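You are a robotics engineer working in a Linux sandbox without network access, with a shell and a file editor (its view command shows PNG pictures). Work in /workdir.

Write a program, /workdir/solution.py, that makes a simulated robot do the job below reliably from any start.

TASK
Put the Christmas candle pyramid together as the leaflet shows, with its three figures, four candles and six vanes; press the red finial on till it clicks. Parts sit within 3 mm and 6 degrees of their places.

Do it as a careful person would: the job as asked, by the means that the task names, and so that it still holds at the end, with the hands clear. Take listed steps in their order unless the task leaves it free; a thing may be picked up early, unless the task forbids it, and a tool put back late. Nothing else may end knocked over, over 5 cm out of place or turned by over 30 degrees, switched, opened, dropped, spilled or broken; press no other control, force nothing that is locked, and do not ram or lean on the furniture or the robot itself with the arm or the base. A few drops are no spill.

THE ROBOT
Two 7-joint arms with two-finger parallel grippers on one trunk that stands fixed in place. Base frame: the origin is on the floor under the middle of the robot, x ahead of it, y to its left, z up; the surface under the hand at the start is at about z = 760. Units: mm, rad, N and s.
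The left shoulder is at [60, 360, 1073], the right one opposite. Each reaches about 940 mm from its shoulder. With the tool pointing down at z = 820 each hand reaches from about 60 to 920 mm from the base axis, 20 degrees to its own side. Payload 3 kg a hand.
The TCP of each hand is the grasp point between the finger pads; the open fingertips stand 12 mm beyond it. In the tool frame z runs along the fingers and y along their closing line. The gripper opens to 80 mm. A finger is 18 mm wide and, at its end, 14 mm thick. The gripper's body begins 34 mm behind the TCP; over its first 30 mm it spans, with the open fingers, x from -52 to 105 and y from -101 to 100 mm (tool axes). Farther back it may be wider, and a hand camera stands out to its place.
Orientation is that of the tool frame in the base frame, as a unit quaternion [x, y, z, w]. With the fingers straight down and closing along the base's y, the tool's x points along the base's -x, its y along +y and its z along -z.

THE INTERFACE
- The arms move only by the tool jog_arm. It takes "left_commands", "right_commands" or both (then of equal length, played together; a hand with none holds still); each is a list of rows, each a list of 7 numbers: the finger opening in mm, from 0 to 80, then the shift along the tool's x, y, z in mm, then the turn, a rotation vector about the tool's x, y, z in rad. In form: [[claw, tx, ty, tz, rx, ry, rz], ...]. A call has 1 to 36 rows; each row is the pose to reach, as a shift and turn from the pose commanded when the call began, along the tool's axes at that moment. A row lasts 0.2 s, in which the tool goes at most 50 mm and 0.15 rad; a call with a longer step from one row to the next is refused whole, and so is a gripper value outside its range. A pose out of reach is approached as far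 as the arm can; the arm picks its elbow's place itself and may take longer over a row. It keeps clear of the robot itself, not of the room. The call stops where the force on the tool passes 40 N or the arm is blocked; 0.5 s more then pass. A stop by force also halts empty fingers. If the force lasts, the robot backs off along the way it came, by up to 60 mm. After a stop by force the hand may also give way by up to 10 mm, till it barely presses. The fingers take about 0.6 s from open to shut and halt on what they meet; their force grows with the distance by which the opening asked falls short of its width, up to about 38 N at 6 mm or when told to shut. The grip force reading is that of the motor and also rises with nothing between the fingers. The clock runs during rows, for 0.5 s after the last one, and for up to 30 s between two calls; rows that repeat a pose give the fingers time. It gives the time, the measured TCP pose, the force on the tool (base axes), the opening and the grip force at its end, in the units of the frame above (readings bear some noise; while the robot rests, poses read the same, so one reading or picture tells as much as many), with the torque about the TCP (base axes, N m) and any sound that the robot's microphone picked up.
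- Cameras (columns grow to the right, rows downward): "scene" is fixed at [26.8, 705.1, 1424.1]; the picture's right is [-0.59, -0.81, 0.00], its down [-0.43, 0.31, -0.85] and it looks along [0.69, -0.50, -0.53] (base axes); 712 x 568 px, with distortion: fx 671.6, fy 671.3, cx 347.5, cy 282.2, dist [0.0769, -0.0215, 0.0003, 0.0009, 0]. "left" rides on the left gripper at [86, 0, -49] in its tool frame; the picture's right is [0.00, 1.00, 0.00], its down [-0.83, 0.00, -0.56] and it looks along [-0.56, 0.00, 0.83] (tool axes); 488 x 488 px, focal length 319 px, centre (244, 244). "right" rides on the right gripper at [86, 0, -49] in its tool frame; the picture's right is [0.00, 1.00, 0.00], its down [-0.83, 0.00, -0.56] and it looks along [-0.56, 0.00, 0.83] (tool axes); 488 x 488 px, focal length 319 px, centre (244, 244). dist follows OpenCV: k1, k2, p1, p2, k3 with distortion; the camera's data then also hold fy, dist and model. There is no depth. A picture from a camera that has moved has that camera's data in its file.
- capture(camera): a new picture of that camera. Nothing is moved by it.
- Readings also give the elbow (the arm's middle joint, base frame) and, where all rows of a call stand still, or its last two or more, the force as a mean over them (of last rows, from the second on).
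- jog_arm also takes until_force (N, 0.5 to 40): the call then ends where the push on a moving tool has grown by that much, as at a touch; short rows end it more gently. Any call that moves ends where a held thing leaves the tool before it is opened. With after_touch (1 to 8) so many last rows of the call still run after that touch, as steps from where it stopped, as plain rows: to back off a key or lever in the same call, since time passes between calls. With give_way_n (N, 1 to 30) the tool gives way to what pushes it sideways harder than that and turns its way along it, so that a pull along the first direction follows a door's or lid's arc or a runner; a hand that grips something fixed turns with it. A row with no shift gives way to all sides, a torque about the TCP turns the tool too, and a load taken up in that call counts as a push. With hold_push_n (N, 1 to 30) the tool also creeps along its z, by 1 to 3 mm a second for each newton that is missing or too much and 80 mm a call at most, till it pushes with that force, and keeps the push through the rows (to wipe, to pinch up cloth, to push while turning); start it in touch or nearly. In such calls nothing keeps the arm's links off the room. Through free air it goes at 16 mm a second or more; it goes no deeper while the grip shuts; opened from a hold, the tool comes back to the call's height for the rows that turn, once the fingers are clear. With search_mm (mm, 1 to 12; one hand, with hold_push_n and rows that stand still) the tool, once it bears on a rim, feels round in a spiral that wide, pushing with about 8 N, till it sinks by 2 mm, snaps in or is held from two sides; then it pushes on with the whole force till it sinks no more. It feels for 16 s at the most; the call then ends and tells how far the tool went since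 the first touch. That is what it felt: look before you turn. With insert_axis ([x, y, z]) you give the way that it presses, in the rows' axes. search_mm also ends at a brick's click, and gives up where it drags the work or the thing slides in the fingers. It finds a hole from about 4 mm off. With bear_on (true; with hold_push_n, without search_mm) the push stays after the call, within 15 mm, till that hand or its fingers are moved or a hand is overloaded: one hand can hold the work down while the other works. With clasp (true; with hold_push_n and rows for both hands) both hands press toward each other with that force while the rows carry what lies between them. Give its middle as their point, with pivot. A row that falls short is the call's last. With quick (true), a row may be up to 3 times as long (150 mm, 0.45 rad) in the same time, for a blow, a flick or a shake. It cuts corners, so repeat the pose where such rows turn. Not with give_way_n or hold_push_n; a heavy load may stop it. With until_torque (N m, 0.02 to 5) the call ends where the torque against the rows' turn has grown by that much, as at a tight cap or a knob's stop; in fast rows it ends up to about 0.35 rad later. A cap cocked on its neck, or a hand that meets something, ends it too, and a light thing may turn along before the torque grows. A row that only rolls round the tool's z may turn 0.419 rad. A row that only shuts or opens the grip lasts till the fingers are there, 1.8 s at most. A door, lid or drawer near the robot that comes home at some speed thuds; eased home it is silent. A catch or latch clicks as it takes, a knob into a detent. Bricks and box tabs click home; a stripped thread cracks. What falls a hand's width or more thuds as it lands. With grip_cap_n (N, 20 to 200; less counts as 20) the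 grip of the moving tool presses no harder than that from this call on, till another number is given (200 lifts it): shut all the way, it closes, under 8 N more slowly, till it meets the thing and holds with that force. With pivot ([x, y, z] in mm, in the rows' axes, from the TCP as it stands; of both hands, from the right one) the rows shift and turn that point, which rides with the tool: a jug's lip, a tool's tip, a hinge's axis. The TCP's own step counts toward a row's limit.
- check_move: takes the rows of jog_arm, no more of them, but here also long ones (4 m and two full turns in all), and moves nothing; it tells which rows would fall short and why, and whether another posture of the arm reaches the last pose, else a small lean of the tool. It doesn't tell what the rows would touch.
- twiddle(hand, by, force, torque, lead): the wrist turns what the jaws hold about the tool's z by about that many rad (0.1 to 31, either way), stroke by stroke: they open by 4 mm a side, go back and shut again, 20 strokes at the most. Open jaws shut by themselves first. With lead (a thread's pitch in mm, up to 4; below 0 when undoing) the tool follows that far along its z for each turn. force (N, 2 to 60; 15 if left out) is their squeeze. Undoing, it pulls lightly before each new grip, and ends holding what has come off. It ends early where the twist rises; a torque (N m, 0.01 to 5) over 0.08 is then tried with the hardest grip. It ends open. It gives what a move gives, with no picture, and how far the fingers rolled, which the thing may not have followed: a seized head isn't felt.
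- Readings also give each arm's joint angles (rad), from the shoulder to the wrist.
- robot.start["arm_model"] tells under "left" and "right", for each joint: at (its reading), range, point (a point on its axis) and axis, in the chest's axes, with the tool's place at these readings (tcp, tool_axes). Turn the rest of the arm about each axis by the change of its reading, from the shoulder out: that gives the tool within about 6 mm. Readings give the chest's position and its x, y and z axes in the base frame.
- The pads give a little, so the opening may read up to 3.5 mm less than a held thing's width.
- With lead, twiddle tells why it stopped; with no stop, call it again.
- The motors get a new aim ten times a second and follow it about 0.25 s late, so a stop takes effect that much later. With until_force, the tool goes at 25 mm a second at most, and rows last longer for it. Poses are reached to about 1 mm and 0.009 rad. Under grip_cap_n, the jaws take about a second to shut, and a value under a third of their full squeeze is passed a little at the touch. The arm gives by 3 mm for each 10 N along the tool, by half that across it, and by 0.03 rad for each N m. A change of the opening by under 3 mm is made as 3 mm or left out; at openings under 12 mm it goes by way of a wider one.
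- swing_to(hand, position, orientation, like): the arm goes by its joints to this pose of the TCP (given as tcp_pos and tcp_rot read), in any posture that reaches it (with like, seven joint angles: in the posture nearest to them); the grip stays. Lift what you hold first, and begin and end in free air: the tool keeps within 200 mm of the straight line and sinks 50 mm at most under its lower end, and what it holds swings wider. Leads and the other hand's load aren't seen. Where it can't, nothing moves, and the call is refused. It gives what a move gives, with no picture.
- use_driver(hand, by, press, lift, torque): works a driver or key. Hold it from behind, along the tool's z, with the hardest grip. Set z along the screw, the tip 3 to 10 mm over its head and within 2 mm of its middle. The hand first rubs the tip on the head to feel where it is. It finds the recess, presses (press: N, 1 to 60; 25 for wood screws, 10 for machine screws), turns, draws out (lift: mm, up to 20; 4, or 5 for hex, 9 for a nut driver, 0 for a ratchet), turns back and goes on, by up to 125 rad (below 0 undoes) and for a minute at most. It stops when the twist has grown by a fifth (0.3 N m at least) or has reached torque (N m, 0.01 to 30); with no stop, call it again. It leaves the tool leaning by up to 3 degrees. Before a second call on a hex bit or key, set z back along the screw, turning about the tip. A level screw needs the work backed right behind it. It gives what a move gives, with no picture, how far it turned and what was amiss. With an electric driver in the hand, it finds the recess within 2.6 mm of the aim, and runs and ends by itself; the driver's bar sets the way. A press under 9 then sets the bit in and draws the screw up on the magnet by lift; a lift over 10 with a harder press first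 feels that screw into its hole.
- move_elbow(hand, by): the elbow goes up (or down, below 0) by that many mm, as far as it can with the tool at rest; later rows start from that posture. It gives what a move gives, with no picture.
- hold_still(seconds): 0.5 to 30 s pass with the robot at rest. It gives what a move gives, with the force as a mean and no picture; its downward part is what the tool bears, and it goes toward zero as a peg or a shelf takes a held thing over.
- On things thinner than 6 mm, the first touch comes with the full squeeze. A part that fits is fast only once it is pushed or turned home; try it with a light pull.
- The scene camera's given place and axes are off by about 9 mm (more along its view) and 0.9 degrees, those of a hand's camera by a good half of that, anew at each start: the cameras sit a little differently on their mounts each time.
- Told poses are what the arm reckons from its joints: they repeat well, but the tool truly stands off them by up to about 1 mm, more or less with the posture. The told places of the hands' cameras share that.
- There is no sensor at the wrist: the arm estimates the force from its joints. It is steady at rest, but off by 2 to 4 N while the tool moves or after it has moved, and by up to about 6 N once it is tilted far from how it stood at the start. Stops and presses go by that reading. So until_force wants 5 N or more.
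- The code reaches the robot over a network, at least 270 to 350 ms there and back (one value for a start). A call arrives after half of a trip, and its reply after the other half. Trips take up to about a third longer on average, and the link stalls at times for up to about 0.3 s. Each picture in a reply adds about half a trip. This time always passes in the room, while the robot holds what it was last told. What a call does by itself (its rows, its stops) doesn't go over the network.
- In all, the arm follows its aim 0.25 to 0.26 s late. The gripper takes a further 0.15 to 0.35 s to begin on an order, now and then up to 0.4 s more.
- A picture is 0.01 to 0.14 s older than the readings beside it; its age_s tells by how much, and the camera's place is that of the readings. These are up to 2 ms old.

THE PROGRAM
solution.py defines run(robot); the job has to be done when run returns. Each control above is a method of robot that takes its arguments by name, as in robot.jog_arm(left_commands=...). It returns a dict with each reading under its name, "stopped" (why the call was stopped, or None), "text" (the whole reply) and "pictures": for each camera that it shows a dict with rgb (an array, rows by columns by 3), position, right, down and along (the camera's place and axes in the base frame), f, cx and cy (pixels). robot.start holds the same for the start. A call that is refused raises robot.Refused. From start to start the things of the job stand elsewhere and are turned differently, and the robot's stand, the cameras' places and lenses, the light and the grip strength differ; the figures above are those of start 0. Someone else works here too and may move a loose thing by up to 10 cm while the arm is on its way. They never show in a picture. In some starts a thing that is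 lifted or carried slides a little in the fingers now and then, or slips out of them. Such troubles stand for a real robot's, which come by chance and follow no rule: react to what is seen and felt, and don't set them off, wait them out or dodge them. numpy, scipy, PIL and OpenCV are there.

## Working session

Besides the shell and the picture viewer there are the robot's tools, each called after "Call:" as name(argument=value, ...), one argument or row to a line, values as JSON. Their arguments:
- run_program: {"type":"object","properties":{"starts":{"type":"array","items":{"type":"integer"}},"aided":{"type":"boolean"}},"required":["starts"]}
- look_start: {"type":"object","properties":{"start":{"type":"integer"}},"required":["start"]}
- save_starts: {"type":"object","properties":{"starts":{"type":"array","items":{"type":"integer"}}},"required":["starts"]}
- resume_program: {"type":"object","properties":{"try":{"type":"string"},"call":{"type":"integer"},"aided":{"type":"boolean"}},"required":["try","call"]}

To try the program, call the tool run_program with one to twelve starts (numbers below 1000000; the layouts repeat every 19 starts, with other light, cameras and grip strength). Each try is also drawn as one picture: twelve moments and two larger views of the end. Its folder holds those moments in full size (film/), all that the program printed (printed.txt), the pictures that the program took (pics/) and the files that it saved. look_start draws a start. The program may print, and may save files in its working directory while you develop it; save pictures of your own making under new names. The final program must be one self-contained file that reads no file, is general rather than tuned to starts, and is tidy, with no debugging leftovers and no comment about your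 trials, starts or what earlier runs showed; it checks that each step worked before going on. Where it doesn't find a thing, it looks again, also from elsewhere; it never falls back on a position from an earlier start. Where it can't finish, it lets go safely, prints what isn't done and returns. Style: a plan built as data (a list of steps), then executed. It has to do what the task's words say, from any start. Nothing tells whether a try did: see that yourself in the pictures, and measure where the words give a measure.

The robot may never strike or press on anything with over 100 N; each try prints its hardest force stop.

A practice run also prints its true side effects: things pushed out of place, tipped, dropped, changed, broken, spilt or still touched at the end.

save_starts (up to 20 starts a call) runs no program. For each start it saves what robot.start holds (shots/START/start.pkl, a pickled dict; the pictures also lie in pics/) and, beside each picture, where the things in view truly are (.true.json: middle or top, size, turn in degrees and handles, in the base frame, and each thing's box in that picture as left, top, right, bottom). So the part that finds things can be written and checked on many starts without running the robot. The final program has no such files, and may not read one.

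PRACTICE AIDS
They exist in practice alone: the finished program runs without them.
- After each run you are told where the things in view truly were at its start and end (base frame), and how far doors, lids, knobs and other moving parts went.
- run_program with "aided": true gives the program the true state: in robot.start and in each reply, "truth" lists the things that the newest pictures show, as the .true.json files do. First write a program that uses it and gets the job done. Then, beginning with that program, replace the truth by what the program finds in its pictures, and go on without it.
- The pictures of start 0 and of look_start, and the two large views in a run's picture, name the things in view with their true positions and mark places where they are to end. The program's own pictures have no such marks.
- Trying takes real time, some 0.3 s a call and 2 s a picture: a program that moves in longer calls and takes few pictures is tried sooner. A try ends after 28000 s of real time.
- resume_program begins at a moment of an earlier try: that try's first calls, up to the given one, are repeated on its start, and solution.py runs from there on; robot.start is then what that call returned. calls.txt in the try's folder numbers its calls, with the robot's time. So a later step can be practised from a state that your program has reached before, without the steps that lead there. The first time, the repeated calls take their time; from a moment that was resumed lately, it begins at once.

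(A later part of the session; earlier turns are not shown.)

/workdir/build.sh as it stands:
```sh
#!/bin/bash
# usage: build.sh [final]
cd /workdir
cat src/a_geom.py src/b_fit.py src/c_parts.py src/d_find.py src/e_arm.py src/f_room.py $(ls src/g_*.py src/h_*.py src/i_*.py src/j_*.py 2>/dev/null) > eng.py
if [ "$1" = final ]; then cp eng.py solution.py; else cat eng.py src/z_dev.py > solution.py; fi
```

```bash
cd /workdir; cat src/b_fit.py src/d_find.py
```

```text
# ---------------------------------------------------------------- matching shapes with pictures

class Guess:
    """A pose that pictures may correct: how far off it may be, along and about its own axes (mm, degrees)."""

    def __init__(self, pose, spread=None):
        self.pose = pose.copy()
        self.trust(spread)

    def trust(self, spread):
        self.prior = self.pose.copy()
        self.spread = None
        if spread is not None:
            spread = np.repeat(spread, 6 // len(spread)).astype(float)
            self.spread = np.r_[spread[:3], np.radians(spread[3:])]
        return self


def chained(chain):
    pose = np.eye(4)
    for guess in chain:
        pose = pose @ guess.pose
    return pose


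class Picture:
    """A hand camera's picture; chain leads from the base frame to the camera.

    hands and covers are what may be in its way, each as a shape and its chain; cast is its colour cast."""

    def __init__(self, data, chain, hands=(), covers=(), cast=(0, 0, 0)):
        self.rgb = cv2.GaussianBlur(np.asarray(data['rgb'], np.float32), (0, 0), 0.6)
        self.focal, self.centre = data['f'], np.array([data['cx'], data['cy']]) - 0.5
        self.size = np.array(self.rgb.shape[1::-1])
        self.chain, self.hands, self.covers, self.cast = list(chain), list(hands), list(covers), cast

    @property
    def pose(self):
        return chained(self.chain)

    def pixels(self, seen):
        """Where points, given in the camera's frame, show."""
        return self.centre + self.focal * seen[..., :2] / np.maximum(seen[..., 2:], 1)

    def project(self, points):
        return self.pixels(apply(inv(self.pose), points))

    def on_level(self, pixels, z):
        pixels, pose = np.atleast_2d(pixels), self.pose
        rays = np.c_[(pixels - self.centre) / self.focal, np.ones(len(pixels))] @ pose[:3, :3].T
        return pose[:3, 3] + rays * (z - pose[2, 3]) / np.minimum(rays[:, 2:], -1e-3)

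    def inside(self, pixels, margin=3):
        return ((pixels > margin) & (pixels < self.size - 1 - margin)).all(-1)

    def shows(self, point, within=np.inf):
        seen = apply(inv(self.pose), point)
        return 20 < seen[2] < within and self.inside(self.pixels(seen), 30)

    def sample(self, pixels, layer=None):
        pixels = np.asarray(pixels, np.float32)
        return cv2.remap(self.rgb if layer is None else layer, pixels[..., 0], pixels[..., 1], cv2.INTER_LINEAR,
                         borderMode=cv2.BORDER_REPLICATE)

    def covered(self, points, but=None):
        hidden, eye = np.zeros(len(points), bool), self.pose[:3, 3]
        for shape, chain in self.hands + self.covers:
            if chain[-1] is not but:
                back = inv(chained(chain))
                hidden |= shape.hides(apply(back, eye), apply(back, points), 0.7)
        return hidden


def visible_edges(picture, shape, chain, most=400):
    """Points along the edges that show: in the shape's frame, as pixels, and the edges' normals in the picture."""
    placed = chained(chain)
    view = inv(picture.pose) @ placed
    eye, e = inv(view)[:3, 3], shape.edges
    sight = unit(eye - (e[:, :3] + e[:, 3:6]) / 2)
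    facing_a, facing_b = (sight * e[:, 6:9]).sum(1), (sight * e[:, 9:12]).sum(1)
    e = e[((facing_a > 0) != (facing_b > 0)) | ((e[:, 12] > 0) & (np.minimum(facing_a, facing_b) > 0.1))]
    start, end = apply(view, e[:, :3]), apply(view, e[:, 3:6])
    run = picture.pixels(end) - picture.pixels(start)
    lengths = np.minimum(np.linalg.norm(run, axis=1), 600) * (np.minimum(start[:, 2], end[:, 2]) > 20)
    total = np.cumsum(np.r_[0, lengths])
    marks = np.arange(0.5, total[-1], max(2.0, total[-1] / most))
    which = np.searchsorted(total, marks, side='right') - 1
    points = e[which, :3] + ((marks - total[which]) / lengths[which])[:, None] * (e[which, 3:6] - e[which, :3])
    pixels = picture.pixels(apply(view, points))
    normals = unit(run[which] @ [[0, 1.0], [-1.0, 0]])
    shows = picture.inside(pixels)
    if shape.solids:
        shows[shows] = ~shape.hides(eye, points[shows], -0.15)
    shows[shows] = ~picture.covered(apply(placed, points[shows]), chain[-1])
    return points[shows], pixels[shows], normals[shows]


def edge_offsets(picture, pixels, normals, reach):
    """How far along each normal the likeliest edge lies, and how clear it is (0 to 1)."""
    steps = np.arange(-np.ceil(reach) - 1.5, np.ceil(reach) + 1.6, 0.5)
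    lines = pixels[:, None] + steps[:, None] * normals[:, None]
    along = (normals @ [[0, 1.0], [-1.0, 0]])[:, None]
    colours = (picture.sample(lines - along) + picture.sample(lines) + picture.sample(lines + along)) / 3
    slope = np.linalg.norm(colours[:, 2:] - colours[:, :-2], axis=2)
    before, here, after = slope[:, :-2], slope[:, 1:-1], slope[:, 2:]
    offsets = steps[2:-2] + 0.25 * (before - after) / np.minimum(before - 2 * here + after, -1e-6)
    contrast = here / (60 + colours[:, 2:-2].mean(2))
    clear = np.where((here > before) & (here >= after), contrast ** 2 / (contrast ** 2 + 0.06 ** 2), 0)
    best = np.argmax(np.minimum(contrast, 0.5) ** 0.3 * clear * np.exp(-(steps[2:-2] / reach) ** 2), axis=1)
    rows = np.arange(len(pixels))
    return np.clip(offsets[rows, best], -reach - 1, reach + 1), clear[rows, best]


def rates(picture, chain, points, normals, columns):
    """How the edge points move along their normals with each guess that is free."""
    camera, world = picture.pose, apply(chained(chain), points)
    seen = apply(inv(camera), world)
    pull = np.c_[normals, -(normals * seen[:, :2]).sum(1) / seen[:, 2]] * picture.focal / seen[:, 2:]
    pull = pull @ camera[:3, :3].T
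    table = np.zeros((len(points), 6 * len(columns)))
    for sign, links in ((1, chain), (-1, picture.chain)):
        pose = np.eye(4)
        for guess in links:
            pose = pose @ guess.pose
            if guess in columns:
                local = pull @ pose[:3, :3]
                table[:, columns[guess]:columns[guess] + 6] += sign * np.c_[
                    local, np.cross(apply(inv(pose), world), local)]
    return table


def fit(sightings, reaches=(4, 3, 2, 1.5, 1.5), most=400):
    """Corrects all free guesses till the shapes' edges lie on those in the pictures.

    A sighting is (picture, shape, chain). Gives the share of each one's edges that match, and their counts."""
    free = list({guess: 0 for picture, _, chain in sightings for guess in picture.chain + list(chain)
                 if guess.spread is not None})
    columns = {guess: 6 * k for k, guess in enumerate(free)}
    stiffness = np.concatenate([guess.spread for guess in free] + [[]]) ** -2.0
    shares, counts = np.zeros(len(sightings)), np.zeros(len(sightings))
    for reach in reaches:
        tables, offsets, clears, owners = [], [], [], []
        for k, (picture, shape, chain) in enumerate(sightings):
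            points, pixels, normals = visible_edges(picture, shape, chain, most)
            counts[k] = len(points)
            if len(points):
                offset, clear = edge_offsets(picture, pixels, normals, reach)
                tables.append(rates(picture, chain, points, normals, columns))
                offsets.append(offset), clears.append(clear), owners.append(np.full(len(points), k))
        if not tables:
            break
        table, offset, clear, owner = map(np.concatenate, (tables, offsets, clears, owners))
        strayed = np.concatenate([to_vector(inv(guess.prior) @ guess.pose) for guess in free] + [[]])
        step, miss = np.zeros(len(strayed)), offset
        for width in (reach, reach / 2, reach / 3, reach / 4) if free else ():
            weight = 2.0 * clear / (1 + (miss / width) ** 2) ** 2 / max(1.0, reach / 2) ** 2
            step = np.linalg.solve(table.T @ (table * weight[:, None]) + np.diag(stiffness),
                                   table.T @ (weight * offset) - stiffness * strayed)
            miss = offset - table @ step
        for guess, column in columns.items():
            guess.pose = guess.pose @ from_vector(step[column:column + 6])
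        shares = np.bincount(owner, clear * np.exp(-(miss / 0.9) ** 2), len(sightings)) / np.maximum(counts, 1)
    return shares, counts


# ---------------------------------------------------------------- finding things

SHADES = [  # the colour; log(red / green), log(blue / green) and log(green); their spreads
    ('table', (0.38, -0.42, 4.35), (0.04, 0.08, 0.25)), ('table', (0.31, -0.27, 4.55), (0.04, 0.07, 0.2)),
    ('table', (0.22, -0.13, 4.8), (0.05, 0.07, 0.2)),
    ('grey', (0.07, -0.06, 4.45), (0.045, 0.045, 0.35)), ('white', (-0.04, 0.04, 5.2), (0.04, 0.04, 0.3)),
    ('brown', (0.48, -0.34, 3.95), (0.06, 0.08, 0.3)), ('brown', (0.41, -0.24, 4.35), (0.05, 0.05, 0.22)),
    ('brown', (0.33, -0.14, 4.47), (0.05, 0.05, 0.2)),
    ('pale', (0.21, -0.35, 4.5), (0.045, 0.06, 0.3)), ('pale', (0.16, -0.27, 5.0), (0.04, 0.05, 0.22)),
    ('pale', (0.12, -0.19, 5.27), (0.04, 0.05, 0.16)),
    ('brass', (0.30, -1.0, 4.3), (0.10, 0.28, 0.45)), ('dark', (0.50, -0.35, 2.5), (0.30, 0.30, 0.5)),
    ('red', (1.15, -0.05, 3.65), (0.32, 0.12, 0.5)), ('green', (-0.60, -0.40, 4.45), (0.18, 0.12, 0.5))]
CELL = 2.0
FACING = turn('z', -90)
SURE, LIKELY, DOUBTFUL = 0.7, 0.55, 0.35


def log_colours(rgb):
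    logs = np.log(rgb + 4)
    return np.stack([logs[..., 0] - logs[..., 1], logs[..., 2] - logs[..., 1], logs[..., 1]], -1)


@functools.lru_cache(maxsize=48)
def colour_maps(picture):
    """For each colour, how likely each pixel has it (0 to 255). Dark is what is darker than all round it."""
    features = log_colours(picture.rgb) - np.float32(picture.cast)
    odds = np.stack([-0.5 * (((features - np.float32(mean)) / np.float32(spread)) ** 2).sum(-1)
                     - np.float32(np.log(np.prod(spread))) for _, mean, spread in SHADES])
    odds = np.exp(odds - odds.max(0))
    odds *= 255 / odds.sum(0)
    names = np.array([name for name, _, _ in SHADES])
    maps = {name: odds[names == name].sum(0) for name in set(names)}
    sunk = cv2.morphologyEx(np.log(picture.rgb[..., 0] + 8), cv2.MORPH_BLACKHAT, np.ones((27, 27), np.uint8))
    maps['dark'] = np.clip((sunk - 0.25) / 0.4, 0, 1) * 255
    return {name: layer.astype(np.uint8) for name, layer in maps.items()}


def outline_mask(picture, things):
    """Where the things, each a shape and its chain, show in the picture."""
    mask = np.zeros(picture.rgb.shape[:2], np.uint8)
    for shape, chain in things:
        view = inv(picture.pose) @ chained(chain)
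        for solid in shape.solids:
            seen = apply(view, solid)
            if seen[:, 2].max() > 20:
                pixels = np.clip(picture.pixels(np.c_[seen[:, :2], np.maximum(seen[:, 2], 5)]), -2e4, 2e4)
                cv2.fillConvexPoly(mask, cv2.convexHull(np.round(pixels).astype(np.int32)), 1)
    return cv2.dilate(mask, np.ones((3, 3), np.uint8))


class Evidence:
    """What several pictures say of the colour at points in space, leaving out what known things account for."""

    def __init__(self, pictures, known, low, high):
        self.known, self.low, self.maps, self.layers = known, np.array(low, float), {}, {}
        self.size = np.ceil((np.array(high) - low) / CELL).astype(int)
        spots = np.dstack(np.meshgrid(*[self.low[k] + CELL * np.arange(self.size[k]) for k in (0, 1)], TABLE + 10))
        weights = {}
        for picture in pictures:
            seen = apply(inv(picture.pose), spots)
            weights[picture] = np.float32((seen[..., 2] > 30) * np.minimum(1, 330 / np.linalg.norm(seen, axis=-1)) ** 4)
            weights[picture][~picture.inside(picture.pixels(seen), -150)] = 0
        self.weights = {picture: weight for picture, weight in weights.items() if (weight > 0.3).mean() > 0.02}

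    def told(self, picture, colours):
        """The picture's odds for the colours, and where it has a say."""
        if (picture, colours) not in self.maps:
            alike = [(thing.shape, thing.chain) for thing in self.known if thing.kind.colours & set(colours.split())]
            clear = 1 - outline_mask(picture, picture.hands + alike)
            self.maps[picture, colours] = np.dstack([sum(map(colour_maps(picture).get, colours.split())) * clear, 255 * clear])
        return self.maps[picture, colours]

    def layer(self, colours, level):
        """The evidence for the colours over a level plane."""
        if (colours, level) not in self.layers:
            total = np.zeros((*self.size[::-1], 2), np.float32)
            for picture, weight in self.weights.items():
                plane = inv(picture.pose)[:3] @ [[CELL, 0, self.low[0]], [0, CELL, self.low[1]],
                                                 [0, 0, TABLE + 3.0 * level], [0, 0, 1]]
                lens = np.array([[picture.focal, 0, picture.centre[0]], [0, picture.focal, picture.centre[1]], [0, 0, 1]])
                total += weight[..., None] * cv2.warpPerspective(self.told(picture, colours), lens @ plane, tuple(self.size),
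                                                                 flags=cv2.INTER_LINEAR | cv2.WARP_INVERSE_MAP)
            self.layers[colours, level] = (total[..., 0] + 5) / (total[..., 1] + 25)
        return self.layers[colours, level]

    def at(self, colours, spots, offset):
        """The evidence at a point's offset from each of the spots, which are (x, y)."""
        cells = np.clip(np.round((spots + offset[:2] - self.low) / CELL).astype(int), 0, self.size - 1)
        return self.layer(colours, round((offset[2] - TABLE) / 3))[cells[:, 1], cells[:, 0]]

    def score(self, groups, pose, spots):
        """How well the groups of points agree with the pictures, with the pose moved to each of the spots."""
        means = [np.mean([self.at(colours, spots, point) for point in apply(pose, points)], axis=0)
                 for colours, points in groups]
        return np.mean(means[:-1], axis=0) - 0.7 * means[-1]


@functools.lru_cache(maxsize=None)
def template(kind, which):
    """A kind's marks for one of its rests, and last the points round it that should differ in colour."""
    rest, (colours, inner) = kind.rests[which], kind.marks[-1]
    if kind.border:
        return kind.marks + [(colours, np.array(kind.border, float))]
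    inner, skin = apply(rest, inner), cKDTree(apply(rest, kind.shape.skin(max(2, kind.shape._prepare().radius / 40)))[:, :2])
    outer = []
    for point, way in itertools.product(inner, circle(1, 4)):
        steps = point[:2] + np.arange(2, 24)[:, None] * way
        outside = steps[skin.query(steps)[0] > 4.5]
        outer += [np.r_[step, point[2]] for step in outside[:1]]
    outer = np.array(outer or [inner.mean(0) + (2 * kind.shape.radius, 0, 0)])
    return kind.marks + [(colours, apply(inv(rest), outer[::len(outer) // 24 + 1]))]


def apart(kind, a, b):
    """How far two poses of a kind are from being the same, in mm at its corners."""
    corners = kind.shape._prepare().corners[::len(kind.shape.corners) // 12 + 1]
    moved = np.einsum('sij,pj->spi', (b @ np.array(kind.likenesses))[:, :3], np.c_[corners, np.ones(len(corners))])
    return np.linalg.norm(moved - apply(a, corners), axis=2).max(1).min()


def proposals(kind, evidence, heights, most):
    """The poses at which the colours suit the kind best, at most so many for each of its rests."""
    found = []
    for which, height in itertools.product(range(len(kind.rests)), heights):
        groups, rest = template(kind, which), shift(0, 0, TABLE + height) @ kind.rests[which]
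        anchor = apply(rest, groups[0][1][0])
        rest = shift(*-anchor[:2]) @ rest
        layer = evidence.layer(groups[0][0], round((anchor[2] - TABLE) / 3))
        stride = 1 + int(np.sqrt((layer > 0.25).sum() / 8000))
        spots = evidence.low + CELL * stride * np.argwhere(layer[::stride, ::stride] > 0.25)[:, ::-1]
        if not len(spots):
            continue
        repeats = sum(spin[2, 2] > 0 for spin in kind.likenesses) if rest[2, 2] > 0.99 else 1
        step = min(15.0, 180 / kind.shape.radius + 1)
        for yaw in np.arange(0, 360 / repeats - 1e-6, step):
            scores = evidence.score(groups, turn('z', yaw) @ rest, spots)
            for _ in range(8):
                best = scores.argmax()
                if scores[best] < 0.25:
                    break
                found.append((scores[best], which, shift(*spots[best]) @ turn('z', yaw) @ rest))
                scores[np.linalg.norm(spots - spots[best], axis=1) < 14] = 0
    chosen = []
    for _, which, pose in sorted(found, key=lambda item: -item[0]):
        middle = apply(pose, kind.shape.middle)
        rivals = [other for rest, spot, other in chosen if rest == which and np.linalg.norm(spot - middle) < 30]
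        if (len(rivals) < (8 if kind is TURNTABLE else 4) and sum(rest == which for rest, _, _ in chosen) < most
                and all(apart(kind, pose, other) > 8 for other in rivals)):
            chosen.append((which, middle, pose))
    return [(which, pose) for which, _, pose in chosen]


def match(shape, chain, pictures, reaches=(6, 5, 4, 3, 2, 1.5), most=120):
    """Fits the free guesses of a shape's chain to the pictures that show it best; gives the share that matches."""
    counts = [len(visible_edges(picture, shape, chain, 1000)[0]) for picture in pictures]
    best = [pictures[k] for k in np.argsort(counts)[::-1][:5] if counts[k] > 8]
    shares, counts = fit([(picture, shape, chain) for picture in best], reaches, most)
    return (shares @ counts) / (counts.sum() + 10)


def grounded(kind, pose):
    """Takes out the error in height of a thing that rests on the table or a mat; what isn't a part lies level too."""
    if not kind.grips:
        return shift(*pose[:2, 3], TABLE + kind.heights[0]) @ turn('z', yaw_of(pose)) @ kind.rests[0]
    lowest = apply(pose, kind.shape.corners)[:, 2].min() - TABLE
    error = min((lowest - height for height in kind.heights if height != 5), key=abs)
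    return shift(0, 0, -error) @ pose if abs(error) < 3.5 else pose


def settle(kind, pose, pictures):
    """Fits a thing first as resting level, then as free to lean; gives its pose and the share that matches."""
    middle = shift(*apply(pose, kind.shape.middle))
    chain = [Guess(middle, (8, 8, 2, 3, 3, 12)), Guess(inv(middle) @ pose)]
    share = match(kind.shape, chain, pictures, (7, 6, 5, 4))
    if share > 0.08:
        chain[0].trust((4, 8) if kind.grips else (4, 4, 1, 0.3, 0.3, 3))
        share = match(kind.shape, chain, pictures, (4, 3, 2, 1.5))
    return grounded(kind, chained(chain)), share


def overlap(a, b):
    return np.linalg.norm(a.middle - b.middle) < min(30, a.shape.radius)


def candidates(kind, pictures, known, low, high, count=1, heights=None):
    """The likeliest new things of a kind between two corners (x, y), best first, each with its score."""
    margin = 2 * kind.shape.radius
    evidence = Evidence(pictures, known, np.subtract(low, margin), np.add(high, margin))
    found = []
    for which, pose in proposals(kind, evidence, heights or kind.heights, 6 + 2 * count):
        pose, share = settle(kind, pose, pictures)
        thing = Thing(kind, min((pose @ spin for spin in kind.likenesses), key=lambda pose: angle_between(pose, FACING)))
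        thing.score = share + 0.5 * evidence.score(template(kind, which), pose, np.zeros((1, 2)))[0]
        if (thing.middle[:2] > low).all() and (thing.middle[:2] < high).all():
            found.append(thing)
    chosen = []
    for thing in sorted(found, key=lambda thing: -thing.score):
        if not any(overlap(thing, other) for other in chosen + [other for other in known if other.kind is kind]):
            chosen.append(thing)
    return chosen
```

```bash
cd /workdir; ls runs runs/006_start0/pics | head -120; cat p2.py p3.py p5.py ed.py devlib.py
```

```text
runs:
002_start1
003_start0
004_start0
005_start0
006_start0
007_start0
008_start0
009_start11
009_start13
009_start15
009_start2
009_start5
009_start6
010_start0
011_start13
012_start23
013_start20
013_start22
013_start25
013_start27
013_start34
013_start37
014_start13
015_start23
016_start23
017_start23
018_start23
019_start23
020_start23
021_start23
022_start38
022_start40
022_start43
022_start45
022_start47
022_start48
022_start49
022_start50
022_start51
022_start52
022_start54
022_start55

runs/006_start0/pics:
000_left.json
000_left.png
000_right.json
000_right.png
000_scene.json
000_scene.png
008_left.json
008_left.png
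010_left.json
010_left.png
013_left.json
013_left.png
015_left.json
015_left.png
017_left.json
017_left.png
020_left.json
020_left.png
022_left.json
022_left.png
024_left.json
024_left.png
027_left.json
027_left.png
029_left.json
029_left.png
031_left.json
031_left.png
034_left.json
034_left.png
"""Runs PLAN offline on a detected world with ideal actions."""
from devlib import *
import solution as S
out=[]
def hold_(h): h.arm.chain=[Guess(h.tool@inv(h.arm.bias.pose)),h.arm.bias]; h.arm.width=h.grip.width-1; h.arm.held=h.thing; h.thing.put(h.arm,h.arm.pose@inv(h.grip.settled))
def pick(bench,h): out.append('(%d,%d t%d) '%(*h.thing.middle[:2],tilt_of(h.thing.pose))+desc(h)+(' ROUGH skew %d'%angle_between(h.grip.pose,h.grip.settled) if not h.grip.clamp else '')); hold_(h)
def hand_over(bench,g,t): out.append('=> '+desc(t)); g.arm.held=None; hold_(t)
def put_down(bench,h): out.append('DOWN (%d,%d t%d)'%(*h.pose[:2,3],tilt_of(h.pose))); h.arm.held=None; h.thing.put(None,h.pose)
def place(bench,h,step,host):
    d=h.pose[:3,3]-bench.things[0].middle; z=h.tool[:3,2]
    out.append('-> az%d lean %d/%d o%d'%(np.degrees(np.arctan2(d[1],d[0]))%360,np.degrees(np.arccos(np.clip(-z[2],-1,1))),np.degrees(np.arctan2(-z[1],-z[0]))%360,h.opening-h.grip.width)); h.arm.held=None
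    seat=min(step.seats,key=lambda s:np.linalg.norm(apply(host.pose@s,h.thing.shape.middle)-apply(h.pose,h.thing.shape.middle))); h.thing.put(host,host.pose@seat)
def turn_by(bench,host,deg):
    h,arc=choose_crank(bench,host,deg); out.append('CRANK %d '%deg+desc(h)); host.put(host.parent,host.pose@turn('z',deg))
for f in (pick,hand_over,put_down,place,turn_by): setattr(S,f.__name__,f)
def simulate(bench,only=(),short=False):
    for step in PLAN:
        t=time.time(); out.clear()
        try:
            if only and step.kind.name not in only: raise Trouble('skip')
            for _ in range(9):
                if step.advance(bench): break
            else: raise Trouble('LOOP')
        except Trouble as e:
            out.append('FAIL '+str(e))
            if isinstance(step,Put):
                th=([a.held for a in bench.arms if a.held]+[x for x in bench.all_of(step.kind) if not x.parent])[0]; out.append(pp(th.pose))
                th.put(bench.all_of(step.host)[0],step.free_seats(bench)[-1])
                for a in bench.arms: a.held=None
        line=' '.join(out)
        if out and 'skip' not in line and not (short and len(out)==2 and 'FAIL' not in line): print('%-9s %2.0fs'%(step.kind.name,time.time()-t),line,flush=True)
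if __name__=='__main__':
  for s in [a for a in sys.argv[1:] if a[0].isdigit()]:
    bench=restore(f'tmp/bench{s}.pkl' if s.isdigit() else f'runs/{s}/ck00.pkl'); bench=bench[0] if type(bench) is tuple else bench
    for t in bench.things: t.put(None,grounded(t.kind,min((t.pose@l for l in t.kind.likenesses),key=lambda p:angle_between(p,FACING))))
    print('start',s,'by',round(bench.things[0].middle[1])); simulate(bench,[a for a in sys.argv[1:] if a[0].isalpha()],'-s' in sys.argv)
from p2 import *
def upto(s,k):
    bench=restore(f'tmp/bench{s}.pkl'); bench=bench[0] if type(bench) is tuple else bench
    for t in bench.things: t.put(None,grounded(t.kind,t.pose))
    for step in PLAN[:k]:
        if isinstance(step,Put):
            th=[x for x in bench.all_of(step.kind) if not x.parent][0]; th.put(bench.all_of(step.host)[0],step.free_seats(bench)[-1])
    return bench
def listing(H,n=12,limit=20):
    out=[]
    for g in range(len(H.grips)):
        while H.costs[g].min()<limit:
            h=H.best(g)
            if h: out.append((H.costs[g].min(),desc(h),'camera up %.1f'%h.tool[2,0])); break
    for o in sorted(out)[:n]: print('   %.1f %s %s'%o)
    print('  ',len(out),'of',len(H.grips))
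if __name__=='__main__':
    s,k=sys.argv[1],int(sys.argv[2]); bench=upto(s,k); step=PLAN[k]
    things=[x for x in bench.all_of(step.kind) if not x.parent]
    seats=step.free_seats(bench); print(seats[0][:3,3])
    for arm in bench.arms:
        H=Holds(bench.bodies(),arm,things[0],seats,step.kind.grips,step.depth+HOVER); print('place',arm.side,np.isfinite(H.costs).sum()); listing(H)
    for th in things[:1]:
      for arm in bench.arms:
        H=Holds(bench.bodies([th]),arm,th,[th.pose],step.kind.grips); print('pick',arm.side,pp(th.pose),np.isfinite(H.costs).sum()); listing(H,30)
"""Can a loose thing be picked, with and without the pyramid? python p5.py START KIND x y"""
from p3 import *
for s,kind,x,y in zip(*[iter(sys.argv[1:])]*4):
  for k in (0,19):
    bench=upto(s,min(k,14)); th=min(bench.all_of(KINDS[kind]),key=lambda t:np.hypot(t.middle[0]-float(x),t.middle[1]-float(y)))
    if k:
        for v,slot in zip([v for v in bench.all_of(VANE) if v is not th],SLOTS): v.put(bench.all_of(HUB)[0],bench.all_of(HUB)[0].pose@slot)
    t=time.time(); h=choose_any(bench,[th])
    print(s,k,'%.0fs'%(time.time()-t),h and (desc(h),'cost %.1f span %.0f skew %.0f'%(h.grip.cost,h.grip.span,angle_between(h.grip.pose,h.grip.settled)),'gap %.1f'%Space(bench.bodies()).hand_gap(h.tool,h.opening)),flush=True)
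def sub(p,a,b):
    s=open('src/'+p).read(); assert s.count(a)==1,(p,a,s.count(a)); open('src/'+p,'w').write(s.replace(a,b))
def between(p,a,b,new):
    s=open('src/'+p).read(); i=s.index(a); j=s.index(b,i) if b else len(s); open('src/'+p,'w').write(s[:i]+new+s[j:])
from solution import *
import json,glob,sys
def survey_of(run):
    bench,taken=restore(f'runs/{run}/survey.pkl')
    for p in taken: p.rgb=p.rgb.astype('f4')
    return bench,taken
def truth(s):
    d={}
    for f in glob.glob(f'shots/{s%19}/pics/*.true.json'):
        for t in json.load(open(f))['things']: d[(t['name'],tuple(t['centre']))]=t
    return list(d.values())
def wire(shape):
    E=[]
    for s in shape.solids:
        h=ConvexHull(s)
        for i,nb in enumerate(h.neighbors):
            for j in nb:
                if j>i and h.equations[i,:3]@h.equations[j,:3]<.9999:
                    a,b=[v for v in h.simplices[i] if v in h.simplices[j]]; E.append(np.r_[s[a],s[b],h.equations[i,:3],h.equations[j,:3],0])
    return Shape(E)
```

```bash
cd /workdir; python - <<'E'
import cv2,glob,numpy as np
fs=sorted(glob.glob('runs/006_start0/pics/0[0-3][0-9]_left.png'))[1:]
ims=[cv2.imread(f) for f in fs]
print(fs)
ims=ims+[ims[0]*0]*(-len(ims)%4)
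cv2.imwrite('tmp/a.png',np.vstack([np.hstack(ims[i:i+4]) for i in range(0,len(ims),4)]))
E
```

```text
['runs/006_start0/pics/008_left.png', 'runs/006_start0/pics/010_left.png', 'runs/006_start0/pics/013_left.png', 'runs/006_start0/pics/015_left.png', 'runs/006_start0/pics/017_left.png', 'runs/006_start0/pics/020_left.png', 'runs/006_start0/pics/022_left.png', 'runs/006_start0/pics/024_left.png', 'runs/006_start0/pics/027_left.png', 'runs/006_start0/pics/029_left.png', 'runs/006_start0/pics/031_left.png', 'runs/006_start0/pics/034_left.png']
```

View /workdir/tmp/a.png

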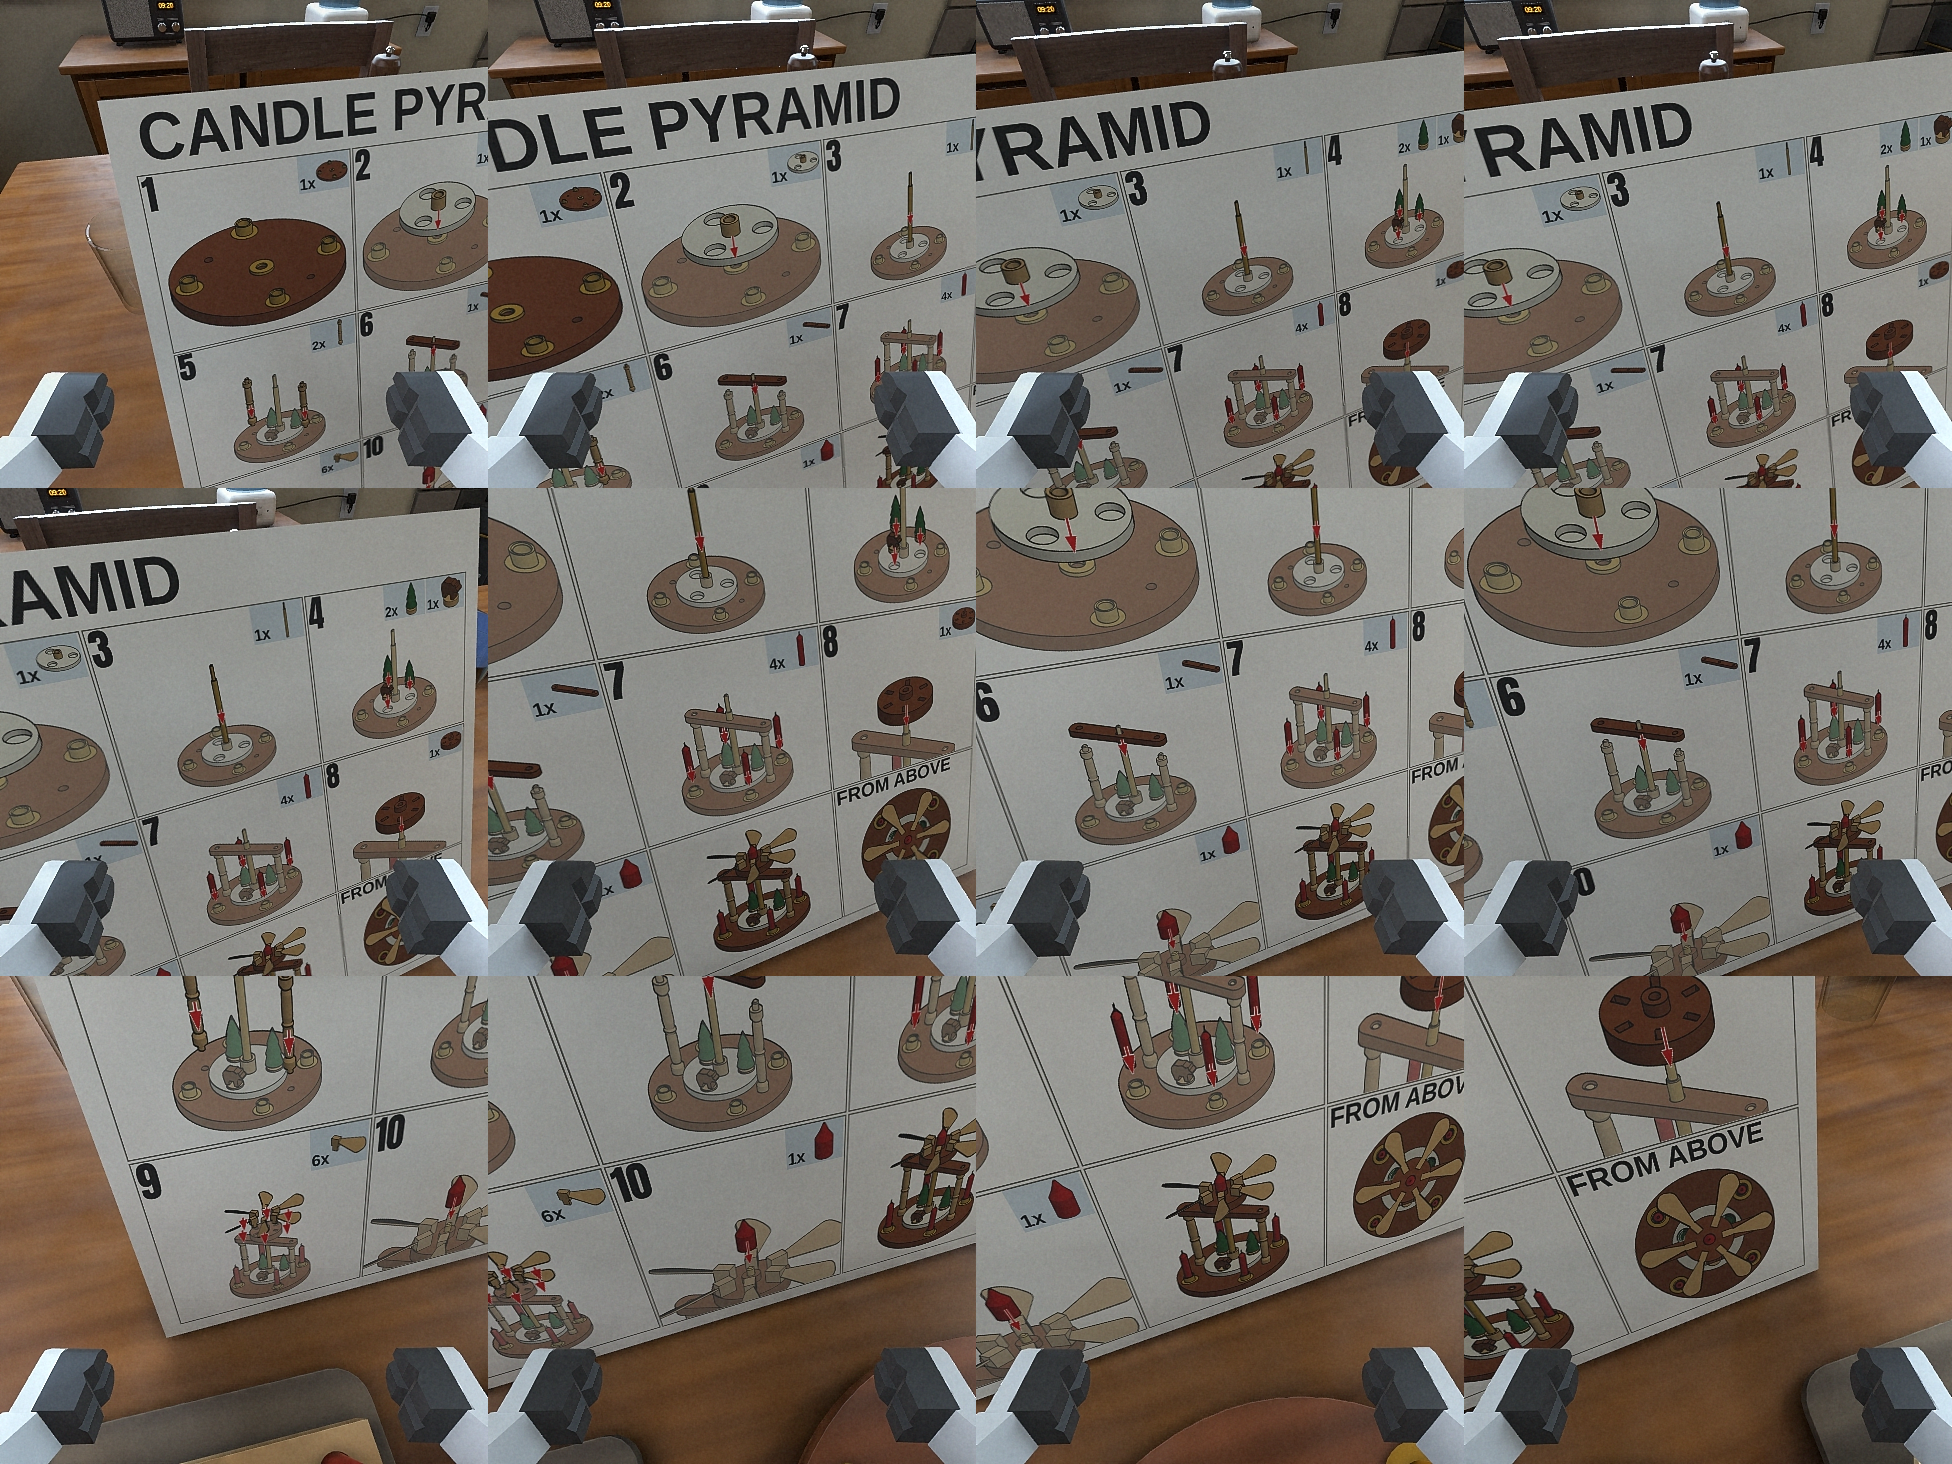

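```bash
cd /workdir; sed -i "s/if not h.grip.clamp else ''/if h.grip not in h.thing.kind.grips else ''/" p2.py; ./build.sh; mkdir -p tmp/sim; cp solution.py devlib.py p2.py tmp/sim/; (timeout 560 python p2.py 38 40 43 45 47 48 49 50 51 52 -s vane finial turntable spindle hub pillar beam > tmp/pa.txt 2>&1 &  timeout 560 python p2.py 54 55 20 22 23 25 27 34 37 -s vane finial turntable spindle hub pillar beam > tmp/pb.txt 2>&1 ; wait); grep -v "^candle\|^spruce\|^bear" tmp/pa.txt tmp/pb.txt | cut -c12-330
```

```text
start 38 by 119
vane       6s (810,-155 t2) r[w12 o28 at [ 1  0 15] lean 3 az 2] => l[w2 o18 at [62  0 12] lean 90 az 110] -> az89 lean 89/89 o15
vane       9s (880,-278 t74) r[w2 o24 at [ 61 -17   6] lean 38 az 175] ROUGH skew 28 => l[w33 o49 at [0 7 2] lean 104 az 111] => r[w2 o18 at [61 -1 11] lean 57 az 314] -> az269 lean 97/256 o15
vane       2s (813,-53 t2) r[w37 o53 at [61 -4 19] lean 35 az 223] ROUGH skew 0 => l[w2 o18 at [62  0 12] lean 74 az 107] -> az149 lean 89/149 o15
vane       6s (792,-374 t61) r[w26 o42 at [ -1 -11  13] lean 19 az 146] ROUGH skew 0 FAIL there is no way to put a vane on the hub [ 759.2  -357.74  769.75] yaw -31.0 tilt 61.8
start 40 by 119
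vane       5s (585,57 t89) r[w33 o49 at [ 2 -9  2] lean 1 az 84] => l[w2 o18 at [62  0 12] lean 80 az 108] -> az90 lean 89/90 o15
vane       8s (714,-219 t75) r[w2 o25 at [ 69 -14   6] lean 46 az 116] ROUGH skew 26 => l[w33 o49 at [0 7 2] lean 106 az 112] => r[w2 o18 at [61 -1 11] lean 57 az 314] -> az270 lean 97/256 o15
vane       2s (839,-402 t149) r[w13 o29 at [  1   2 -17] lean 28 az 173] ROUGH skew 0 => l[w12 o28 at [ 5  0 15] lean 86 az 120] -> az150 lean 0/128 o15
vane       7s (845,-48 t74) r[w2 o23 at [ 41 -14   8] lean 39 az 239] ROUGH skew 28 FAIL there is no way to put a vane on the hub [817.07 -74.36 782.94] yaw 33.6 tilt 101.6
start 43 by 120
vane       5s (582,-131 t90) r[w33 o39 at [-3 -8  2] lean 28 az 258] => l[w2 o18 at [62  0 12] lean 66 az 109] -> az89 lean 90/89 o15
vane       5s (898,-306 t81) r[w2 o28 at [38 -6 11] lean 26 az 196] ROUGH skew 31 => l[w33 o43 at [-6  7  2] lean 74 az 113] => r[w2 o18 at [62  0 12] lean 60 az 280] -> az269 lean 90/269 o15
vane       2s (756,-340 t73) r[w20 o36 at [ 1 -7 26] lean 24 az 234] ROUGH skew 0 => l[w2 o18 at [59  3 13] lean 62 az 144] -> az149 lean 61/222 o15
vane       6s (833,-66 t71) r[w2 o29 at [ 34 -14  10] lean 56 az 262] ROUGH skew 41 FAIL there is no way to put a vane on the hub [ 829.47 -105.31  792.31] yaw 73.3 tilt 102.0
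finial     4s (733,-207 t91) r[w37 o53 at [11  2 19] lean 41 az 181] ROUGH skew 0 => l[w19 o35 at [-4  0 23] lean 60 az 111] -> az0 lean 39/112 o16
start 45 by 120
vane       4s (726,-348 t74) r[w2 o23 at [ 57 -14   5] lean 31 az 186] ROUGH skew 15 => l[w12 o28 at [ 5  0 16] lean 57 az 70] -> az149 lean 0/234 o15
vane       3s (706,-151 t75) r[w2 o27 at [ 67 -14   7] lean 21 az 106] ROUGH skew 30 => l[w12 o28 at [ 5  0 16] lean 86 az 96] -> az89 lean 0/152 o15
vane       2s (827,-373 t74) r[w2 o29 at [ 44 -11   9] lean 8 az 102] ROUGH skew 38 => l[w12 o28 at [ 4  0 15] lean 120 az 103] -> az269 lean 9/89 o9
vane       4s (808,-57 t2) r[w22 o38 at [-3 -6 22] lean 26 az 238] ROUGH skew 0 FAIL there is no way to put a vane on the hub [771.7  -57.51 784.93] yaw 0.1 tilt 2.2
finial    15s (824,-280 t88) r[w19 o35 at [-5  0  7] lean 11 az 211] => l[w19 o35 at [ 0  0 21] lean 74 az 111] -> az0 lean 0/30 o16
start 47 by -31
vane       3s (708,-506 t88) r[w33 o49 at [ 0 -9  2] lean 1 az 144] => l[w2 o18 at [61  1 12] lean 73 az 108] -> az89 lean 82/102 o15
vane       3s (808,-521 t90) r[w2 o21 at [ 62 -12   5] lean 25 az 204] ROUGH skew 8 => l[w12 o28 at [ 4  0 15] lean 83 az 103] -> az329 lean 19/149 o15
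vane       7s (825,-394 t74) r[w2 o26 at [ 63 -12   7] lean 23 az 172] ROUGH skew 24 => l[w12 o28 at [ 0  0 15] lean 105 az 103] => r[w2 o18 at [61 -2 11] lean 43 az 301] -> az269 lean 104/243 o15
vane       1s (808,-208 t2) r[w22 o38 at [ 0 -2 20] lean 33 az 229] ROUGH skew 0 => l[w2 o18 at [59  3 13] lean 49 az 74] -> az29 lean 61/102 o15
start 48 by 20
vane       4s (578,-203 t89) r[w33 o43 at [ 2 -9  2] lean 1 az 92] => l[w2 o18 at [61  0 12] lean 50 az 120] -> az89 lean 89/89 o15
vane       1s (855,-259 t72) r[w2 o26 at [ 69 -14   7] lean 34 az 232] ROUGH skew 28 => l[w12 o28 at [ 5  0 16] lean 97 az 58] -> az149 lean 0/198 o15
vane       5s (843,-436 t74) r[w2 o30 at [ 62 -10   9] lean 39 az 220] ROUGH skew 34 FAIL there is no way to put a vane on the hub [ 810.72 -455.65  784.53] yaw 23.5 tilt 108.2
start 49 by 20
vane       3s (585,-62 t89) r[w33 o49 at [ 2 -9  2] lean 1 az 179] => l[w2 o18 at [62  0 12] lean 50 az 120] -> az89 lean 90/89 o15
vane       2s (825,-160 t95) r[w2 o23 at [69 -7  8] lean 21 az 208] ROUGH skew 14 => l[w12 o28 at [ 4  0 15] lean 86 az 97] -> az329 lean 9/149 o9
vane       3s (800,-427 t5) r[w12 o22 at [-8  0 16] lean 4 az 79] ROUGH skew 0 FAIL there is no way to put a vane on the hub [ 780.68 -458.84  775.22] yaw 57.8 tilt 5.1
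finial    20s (872,-281 t89) r[w19 o35 at [-5  0 -2] lean 2 az 256] => l[w19 o35 at [-1  0 25] lean 50 az 140] -> az0 lean 9/144 o16
start 50 by 70
vane       6s (605,13 t89) l[w33 o49 at [ 2 -9  2] lean 2 az 292] => r[w2 o18 at [61 -1 11] lean 77 az 272] -> az269 lean 97/256 o15
vane       3s (715,-176 t75) r[w2 o26 at [ 62 -15   6] lean 22 az 185] ROUGH skew 25 => l[w12 o28 at [ 0  0 15] lean 28 az 143] -> az89 lean 0/37 o15
vane       3s (711,-409 t41) r[w26 o42 at [  0 -14  12] lean 9 az 117] ROUGH skew 0 => l[w2 o18 at [61 -1 11] lean 15 az 145] -> az149 lean 97/136 o15
vane       1s (823,-418 t79) r[w2 o14 at [ 67 -16   5] lean 32 az 197] ROUGH skew 26 => l[w12 o28 at [ 4  0 15] lean 62 az 86] -> az329 lean 9/149 o9
vane       2s (761,-265 t41) r[w37 o53 at [65 -3 17] lean 29 az 156] ROUGH skew 0 FAIL there is no way to put a vane on the hub [ 724.3  -268.11  783.  ] yaw 1.2 tilt 41.5
finial    10s (901,-342 t121) r[w19 o35 at [-3  0 -6] lean 19 az 149] => l[w19 o35 at [-1  0 21] lean 31 az 61] -> az0 lean 10/149 o16
start 51 by 19
vane       2s (645,-202 t74) r[w2 o28 at [ 66 -14   7] lean 30 az 265] ROUGH skew 32 => l[w12 o28 at [ 5  0 16] lean 92 az 119] -> az89 lean 0/43 o15
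vane      10s (783,-182 t75) r[w2 o20 at [23 -5 12] lean 7 az 218] ROUGH skew 39 FAIL there is no way to put a vane on the hub [ 792.23 -146.83  783.69] yaw -107.5 tilt 114.9
finial     5s (719,-321 t90) r[w37 o53 at [-11   1  19] lean 4 az 294] ROUGH skew 0 => l[w19 o35 at [-4  0 23] lean 81 az 61] -> az0 lean 39/122 o16
start 52 by 120
vane       3s (818,-159 t89) r[w33 o49 at [ 3 -8  2] lean 11 az 163] => l[w2 o18 at [62  0 12] lean 40 az 100] -> az89 lean 89/89 o15
vane       2s (691,-380 t73) r[w2 o24 at [ 61 -15   5] lean 26 az 58] ROUGH skew 22 => l[w12 o28 at [ 5  0 16] lean 76 az 70] -> az149 lean 0/102 o15
vane       4s (901,-258 t74) r[w19 o35 at [  2 -15  21] lean 24 az 180] ROUGH skew 0 FAIL there is no way to put a vane on the hub [ 897.39 -294.97  767.2 ] yaw 77.8 tilt 74.4
start 54 by 20
vane       7s (611,-15 t89) r[w33 o49 at [ 2 -9  2] lean 1 az 43] => l[w2 o18 at [61  0 12] lean 50 az 120] -> az89 lean 90/89 o15
vane       3s (819,-461 t90) r[w33 o49 at [ 0 -9  2] lean 1 az 23] => l[w2 o18 at [61  2 12] lean 67 az 56] -> az149 lean 75/176 o15
vane       1s (801,-153 t2) r[w12 o28 at [ 3  0 15] lean 38 az 183] => l[w2 o18 at [59  3 13] lean 53 az 156] -> az29 lean 61/102 o15
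vane       1s (740,-464 t89) r[w2 o21 at [ 52 -11   7] lean 30 az 225] ROUGH skew 11 => l[w12 o28 at [ 4  0 15] lean 72 az 78] -> az329 lean 10/149 o9
start 55 by 120
vane       6s (807,-107 t2) r[w12 o28 at [ 0  0 15] lean 3 az 7] => l[w2 o18 at [61  0 12] lean 90 az 110] -> az90 lean 90/90 o15
vane       4s (807,-260 t2) r[w12 o28 at [ 0  0 15] lean 3 az 24] => l[w2 o18 at [61 -1 11] lean 68 az 106] -> az150 lean 97/136 o15
vane       2s (724,-347 t72) r[w2 o29 at [ 66 -14   6] lean 21 az 154] ROUGH skew 30 => l[w12 o28 at [ 5  0 16] lean 100 az 115] -> az270 lean 0/356 o15
vane       4s (807,-56 t2) r[w37 o53 at [61 -3 19] lean 35 az 223] ROUGH skew 0 FAIL there is no way to put a vane on the hub [770.5  -56.77 784.93] yaw 0.4 tilt 2.1
finial    19s (895,-267 t89) r[w28 o44 at [-7  5 11] lean 41 az 183] ROUGH skew 0 => l[w19 o35 at [-5  0 -2] lean 104 az 113] => r[w19 o35 at [-4  0 23] lean 61 az 288] -> az0 lean 40/237 o16
start 20 by -29
vane       2s (807,-212 t2) r[w12 o28 at [-2  0 14] lean 38 az 182] => l[w2 o18 at [62  0 12] lean 85 az 123] -> az89 lean 89/89 o15
vane      14s (735,-517 t78) r[w2 o26 at [ 48 -11   8] lean 32 az 249] ROUGH skew 26 FAIL there is no way to put a vane on the hub [ 724.12 -482.22  779.38] yaw -81.4 tilt 104.0
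finial     9s (885,-480 t88) r[w19 o35 at [-4  0 -4] lean 33 az 220] => l[w19 o35 at [-1  0 21] lean 104 az 117] -> az0 lean 20/149 o16
start 22 by 20
vane       2s (809,-361 t3) r[w12 o28 at [ 5  0 15] lean 3 az 40] => l[w2 o18 at [61  0 12] lean 85 az 120] -> az89 lean 90/89 o15
vane       2s (586,-230 t90) r[w2 o20 at [ 68 -12   5] lean 49 az 237] ROUGH skew 6 => l[w12 o28 at [ 4  0 15] lean 37 az 155] -> az329 lean 9/149 o9
start 23 by 19
vane       8s (598,-7 t90) r[w33 o49 at [ 4 -8  2] lean 21 az 111] => l[w2 o18 at [61  1 12] lean 24 az 98] -> az89 lean 82/102 o15
vane       3s (703,-478 t76) r[w2 o24 at [ 60 -13   6] lean 25 az 188] ROUGH skew 21 => l[w12 o28 at [ 4  0 15] lean 87 az 116] -> az329 lean 10/149 o9
vane       1s (703,-270 t71) r[w2 o26 at [ 58 -14   6] lean 23 az 319] ROUGH skew 27 => l[w12 o28 at [ 4  0 15] lean 58 az 68] -> az29 lean 10/209 o9
finial     5s (888,-178 t51) r[w37 o53 at [ 9  4 21] lean 44 az 240] ROUGH skew 0 => l[w19 o35 at [-5  0 22] lean 79 az 64] -> az0 lean 49/124 o16
start 25 by 20
vane       3s (796,-157 t2) r[w12 o28 at [ 3  0 15] lean 38 az 181] => l[w2 o18 at [62  0 12] lean 85 az 123] -> az89 lean 90/89 o15
vane       2s (717,-475 t74) r[w2 o25 at [ 56 -14   7] lean 21 az 46] ROUGH skew 30 => l[w12 o28 at [ 4  0 15] lean 93 az 103] -> az329 lean 9/149 o9
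vane       3s (859,-433 t27) r[w20 o36 at [  0 -11  23] lean 15 az 101] ROUGH skew 0 FAIL there is no way to put a vane on the hub [ 827.58 -451.98  775.62] yaw 27.7 tilt 27.0
finial     9s (893,-294 t88) r[w19 o35 at [6 8 4] lean 39 az 144] ROUGH skew 0 FAIL there is no way to put a finial on the spindle [ 907.94 -304.92  769.37] yaw -122.8 tilt 88.2
start 27 by 119
vane       4s (808,-160 t2) r[w12 o28 at [ 0  0 15] lean 3 az 17] => l[w2 o18 at [61  0 12] lean 90 az 110] -> az89 lean 89/89 o15
vane       3s (919,-149 t87) r[w2 o28 at [32 -5 11] lean 35 az 187] ROUGH skew 31 => l[w2 o18 at [61 -1 11] lean 43 az 120] -> az149 lean 97/136 o15
vane       1s (805,-58 t3) r[w13 o29 at [-13  -1  21] lean 44 az 184] ROUGH skew 0 => l[w2 o18 at [59  3 13] lean 59 az 177] -> az29 lean 61/102 o15
start 34 by 119
vane       5s (810,-152 t1) r[w12 o28 at [ 0  0 15] lean 2 az 4] => l[w2 o18 at [61  0 12] lean 90 az 110] -> az89 lean 89/89 o15
vane       1s (837,-291 t76) r[w2 o28 at [ 61 -10   8] lean 16 az 125] ROUGH skew 29 => l[w12 o28 at [ 5  0 16] lean 27 az 142] -> az149 lean 0/179 o15
vane       3s (916,-144 t57) r[w27 o43 at [-1 -8 13] lean 29 az 211] ROUGH skew 0 FAIL there is no way to put a vane on the hub [ 901.08 -177.48  770.77] yaw 60.0 tilt 57.6
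start 37 by 20
vane       2s (759,-437 t88) r[w2 o24 at [ 64 -15   6] lean 8 az 97] ROUGH skew 23 => l[w12 o28 at [ 5  0 16] lean 50 az 118] -> az149 lean 0/216 o15
vane       2s (920,-346 t89) r[w2 o22 at [72 -8  8] lean 24 az 205] ROUGH skew 11 => l[w12 o28 at [ 5  0 16] lean 109 az 116] -> az89 lean 0/178 o15
vane       3s (807,-157 t2) r[w21 o37 at [-1 -6 20] lean 33 az 244] ROUGH skew 0 FAIL there is no way to put a vane on the hub [ 770.68 -157.78  784.99] yaw 0.6 tilt 2.7
```

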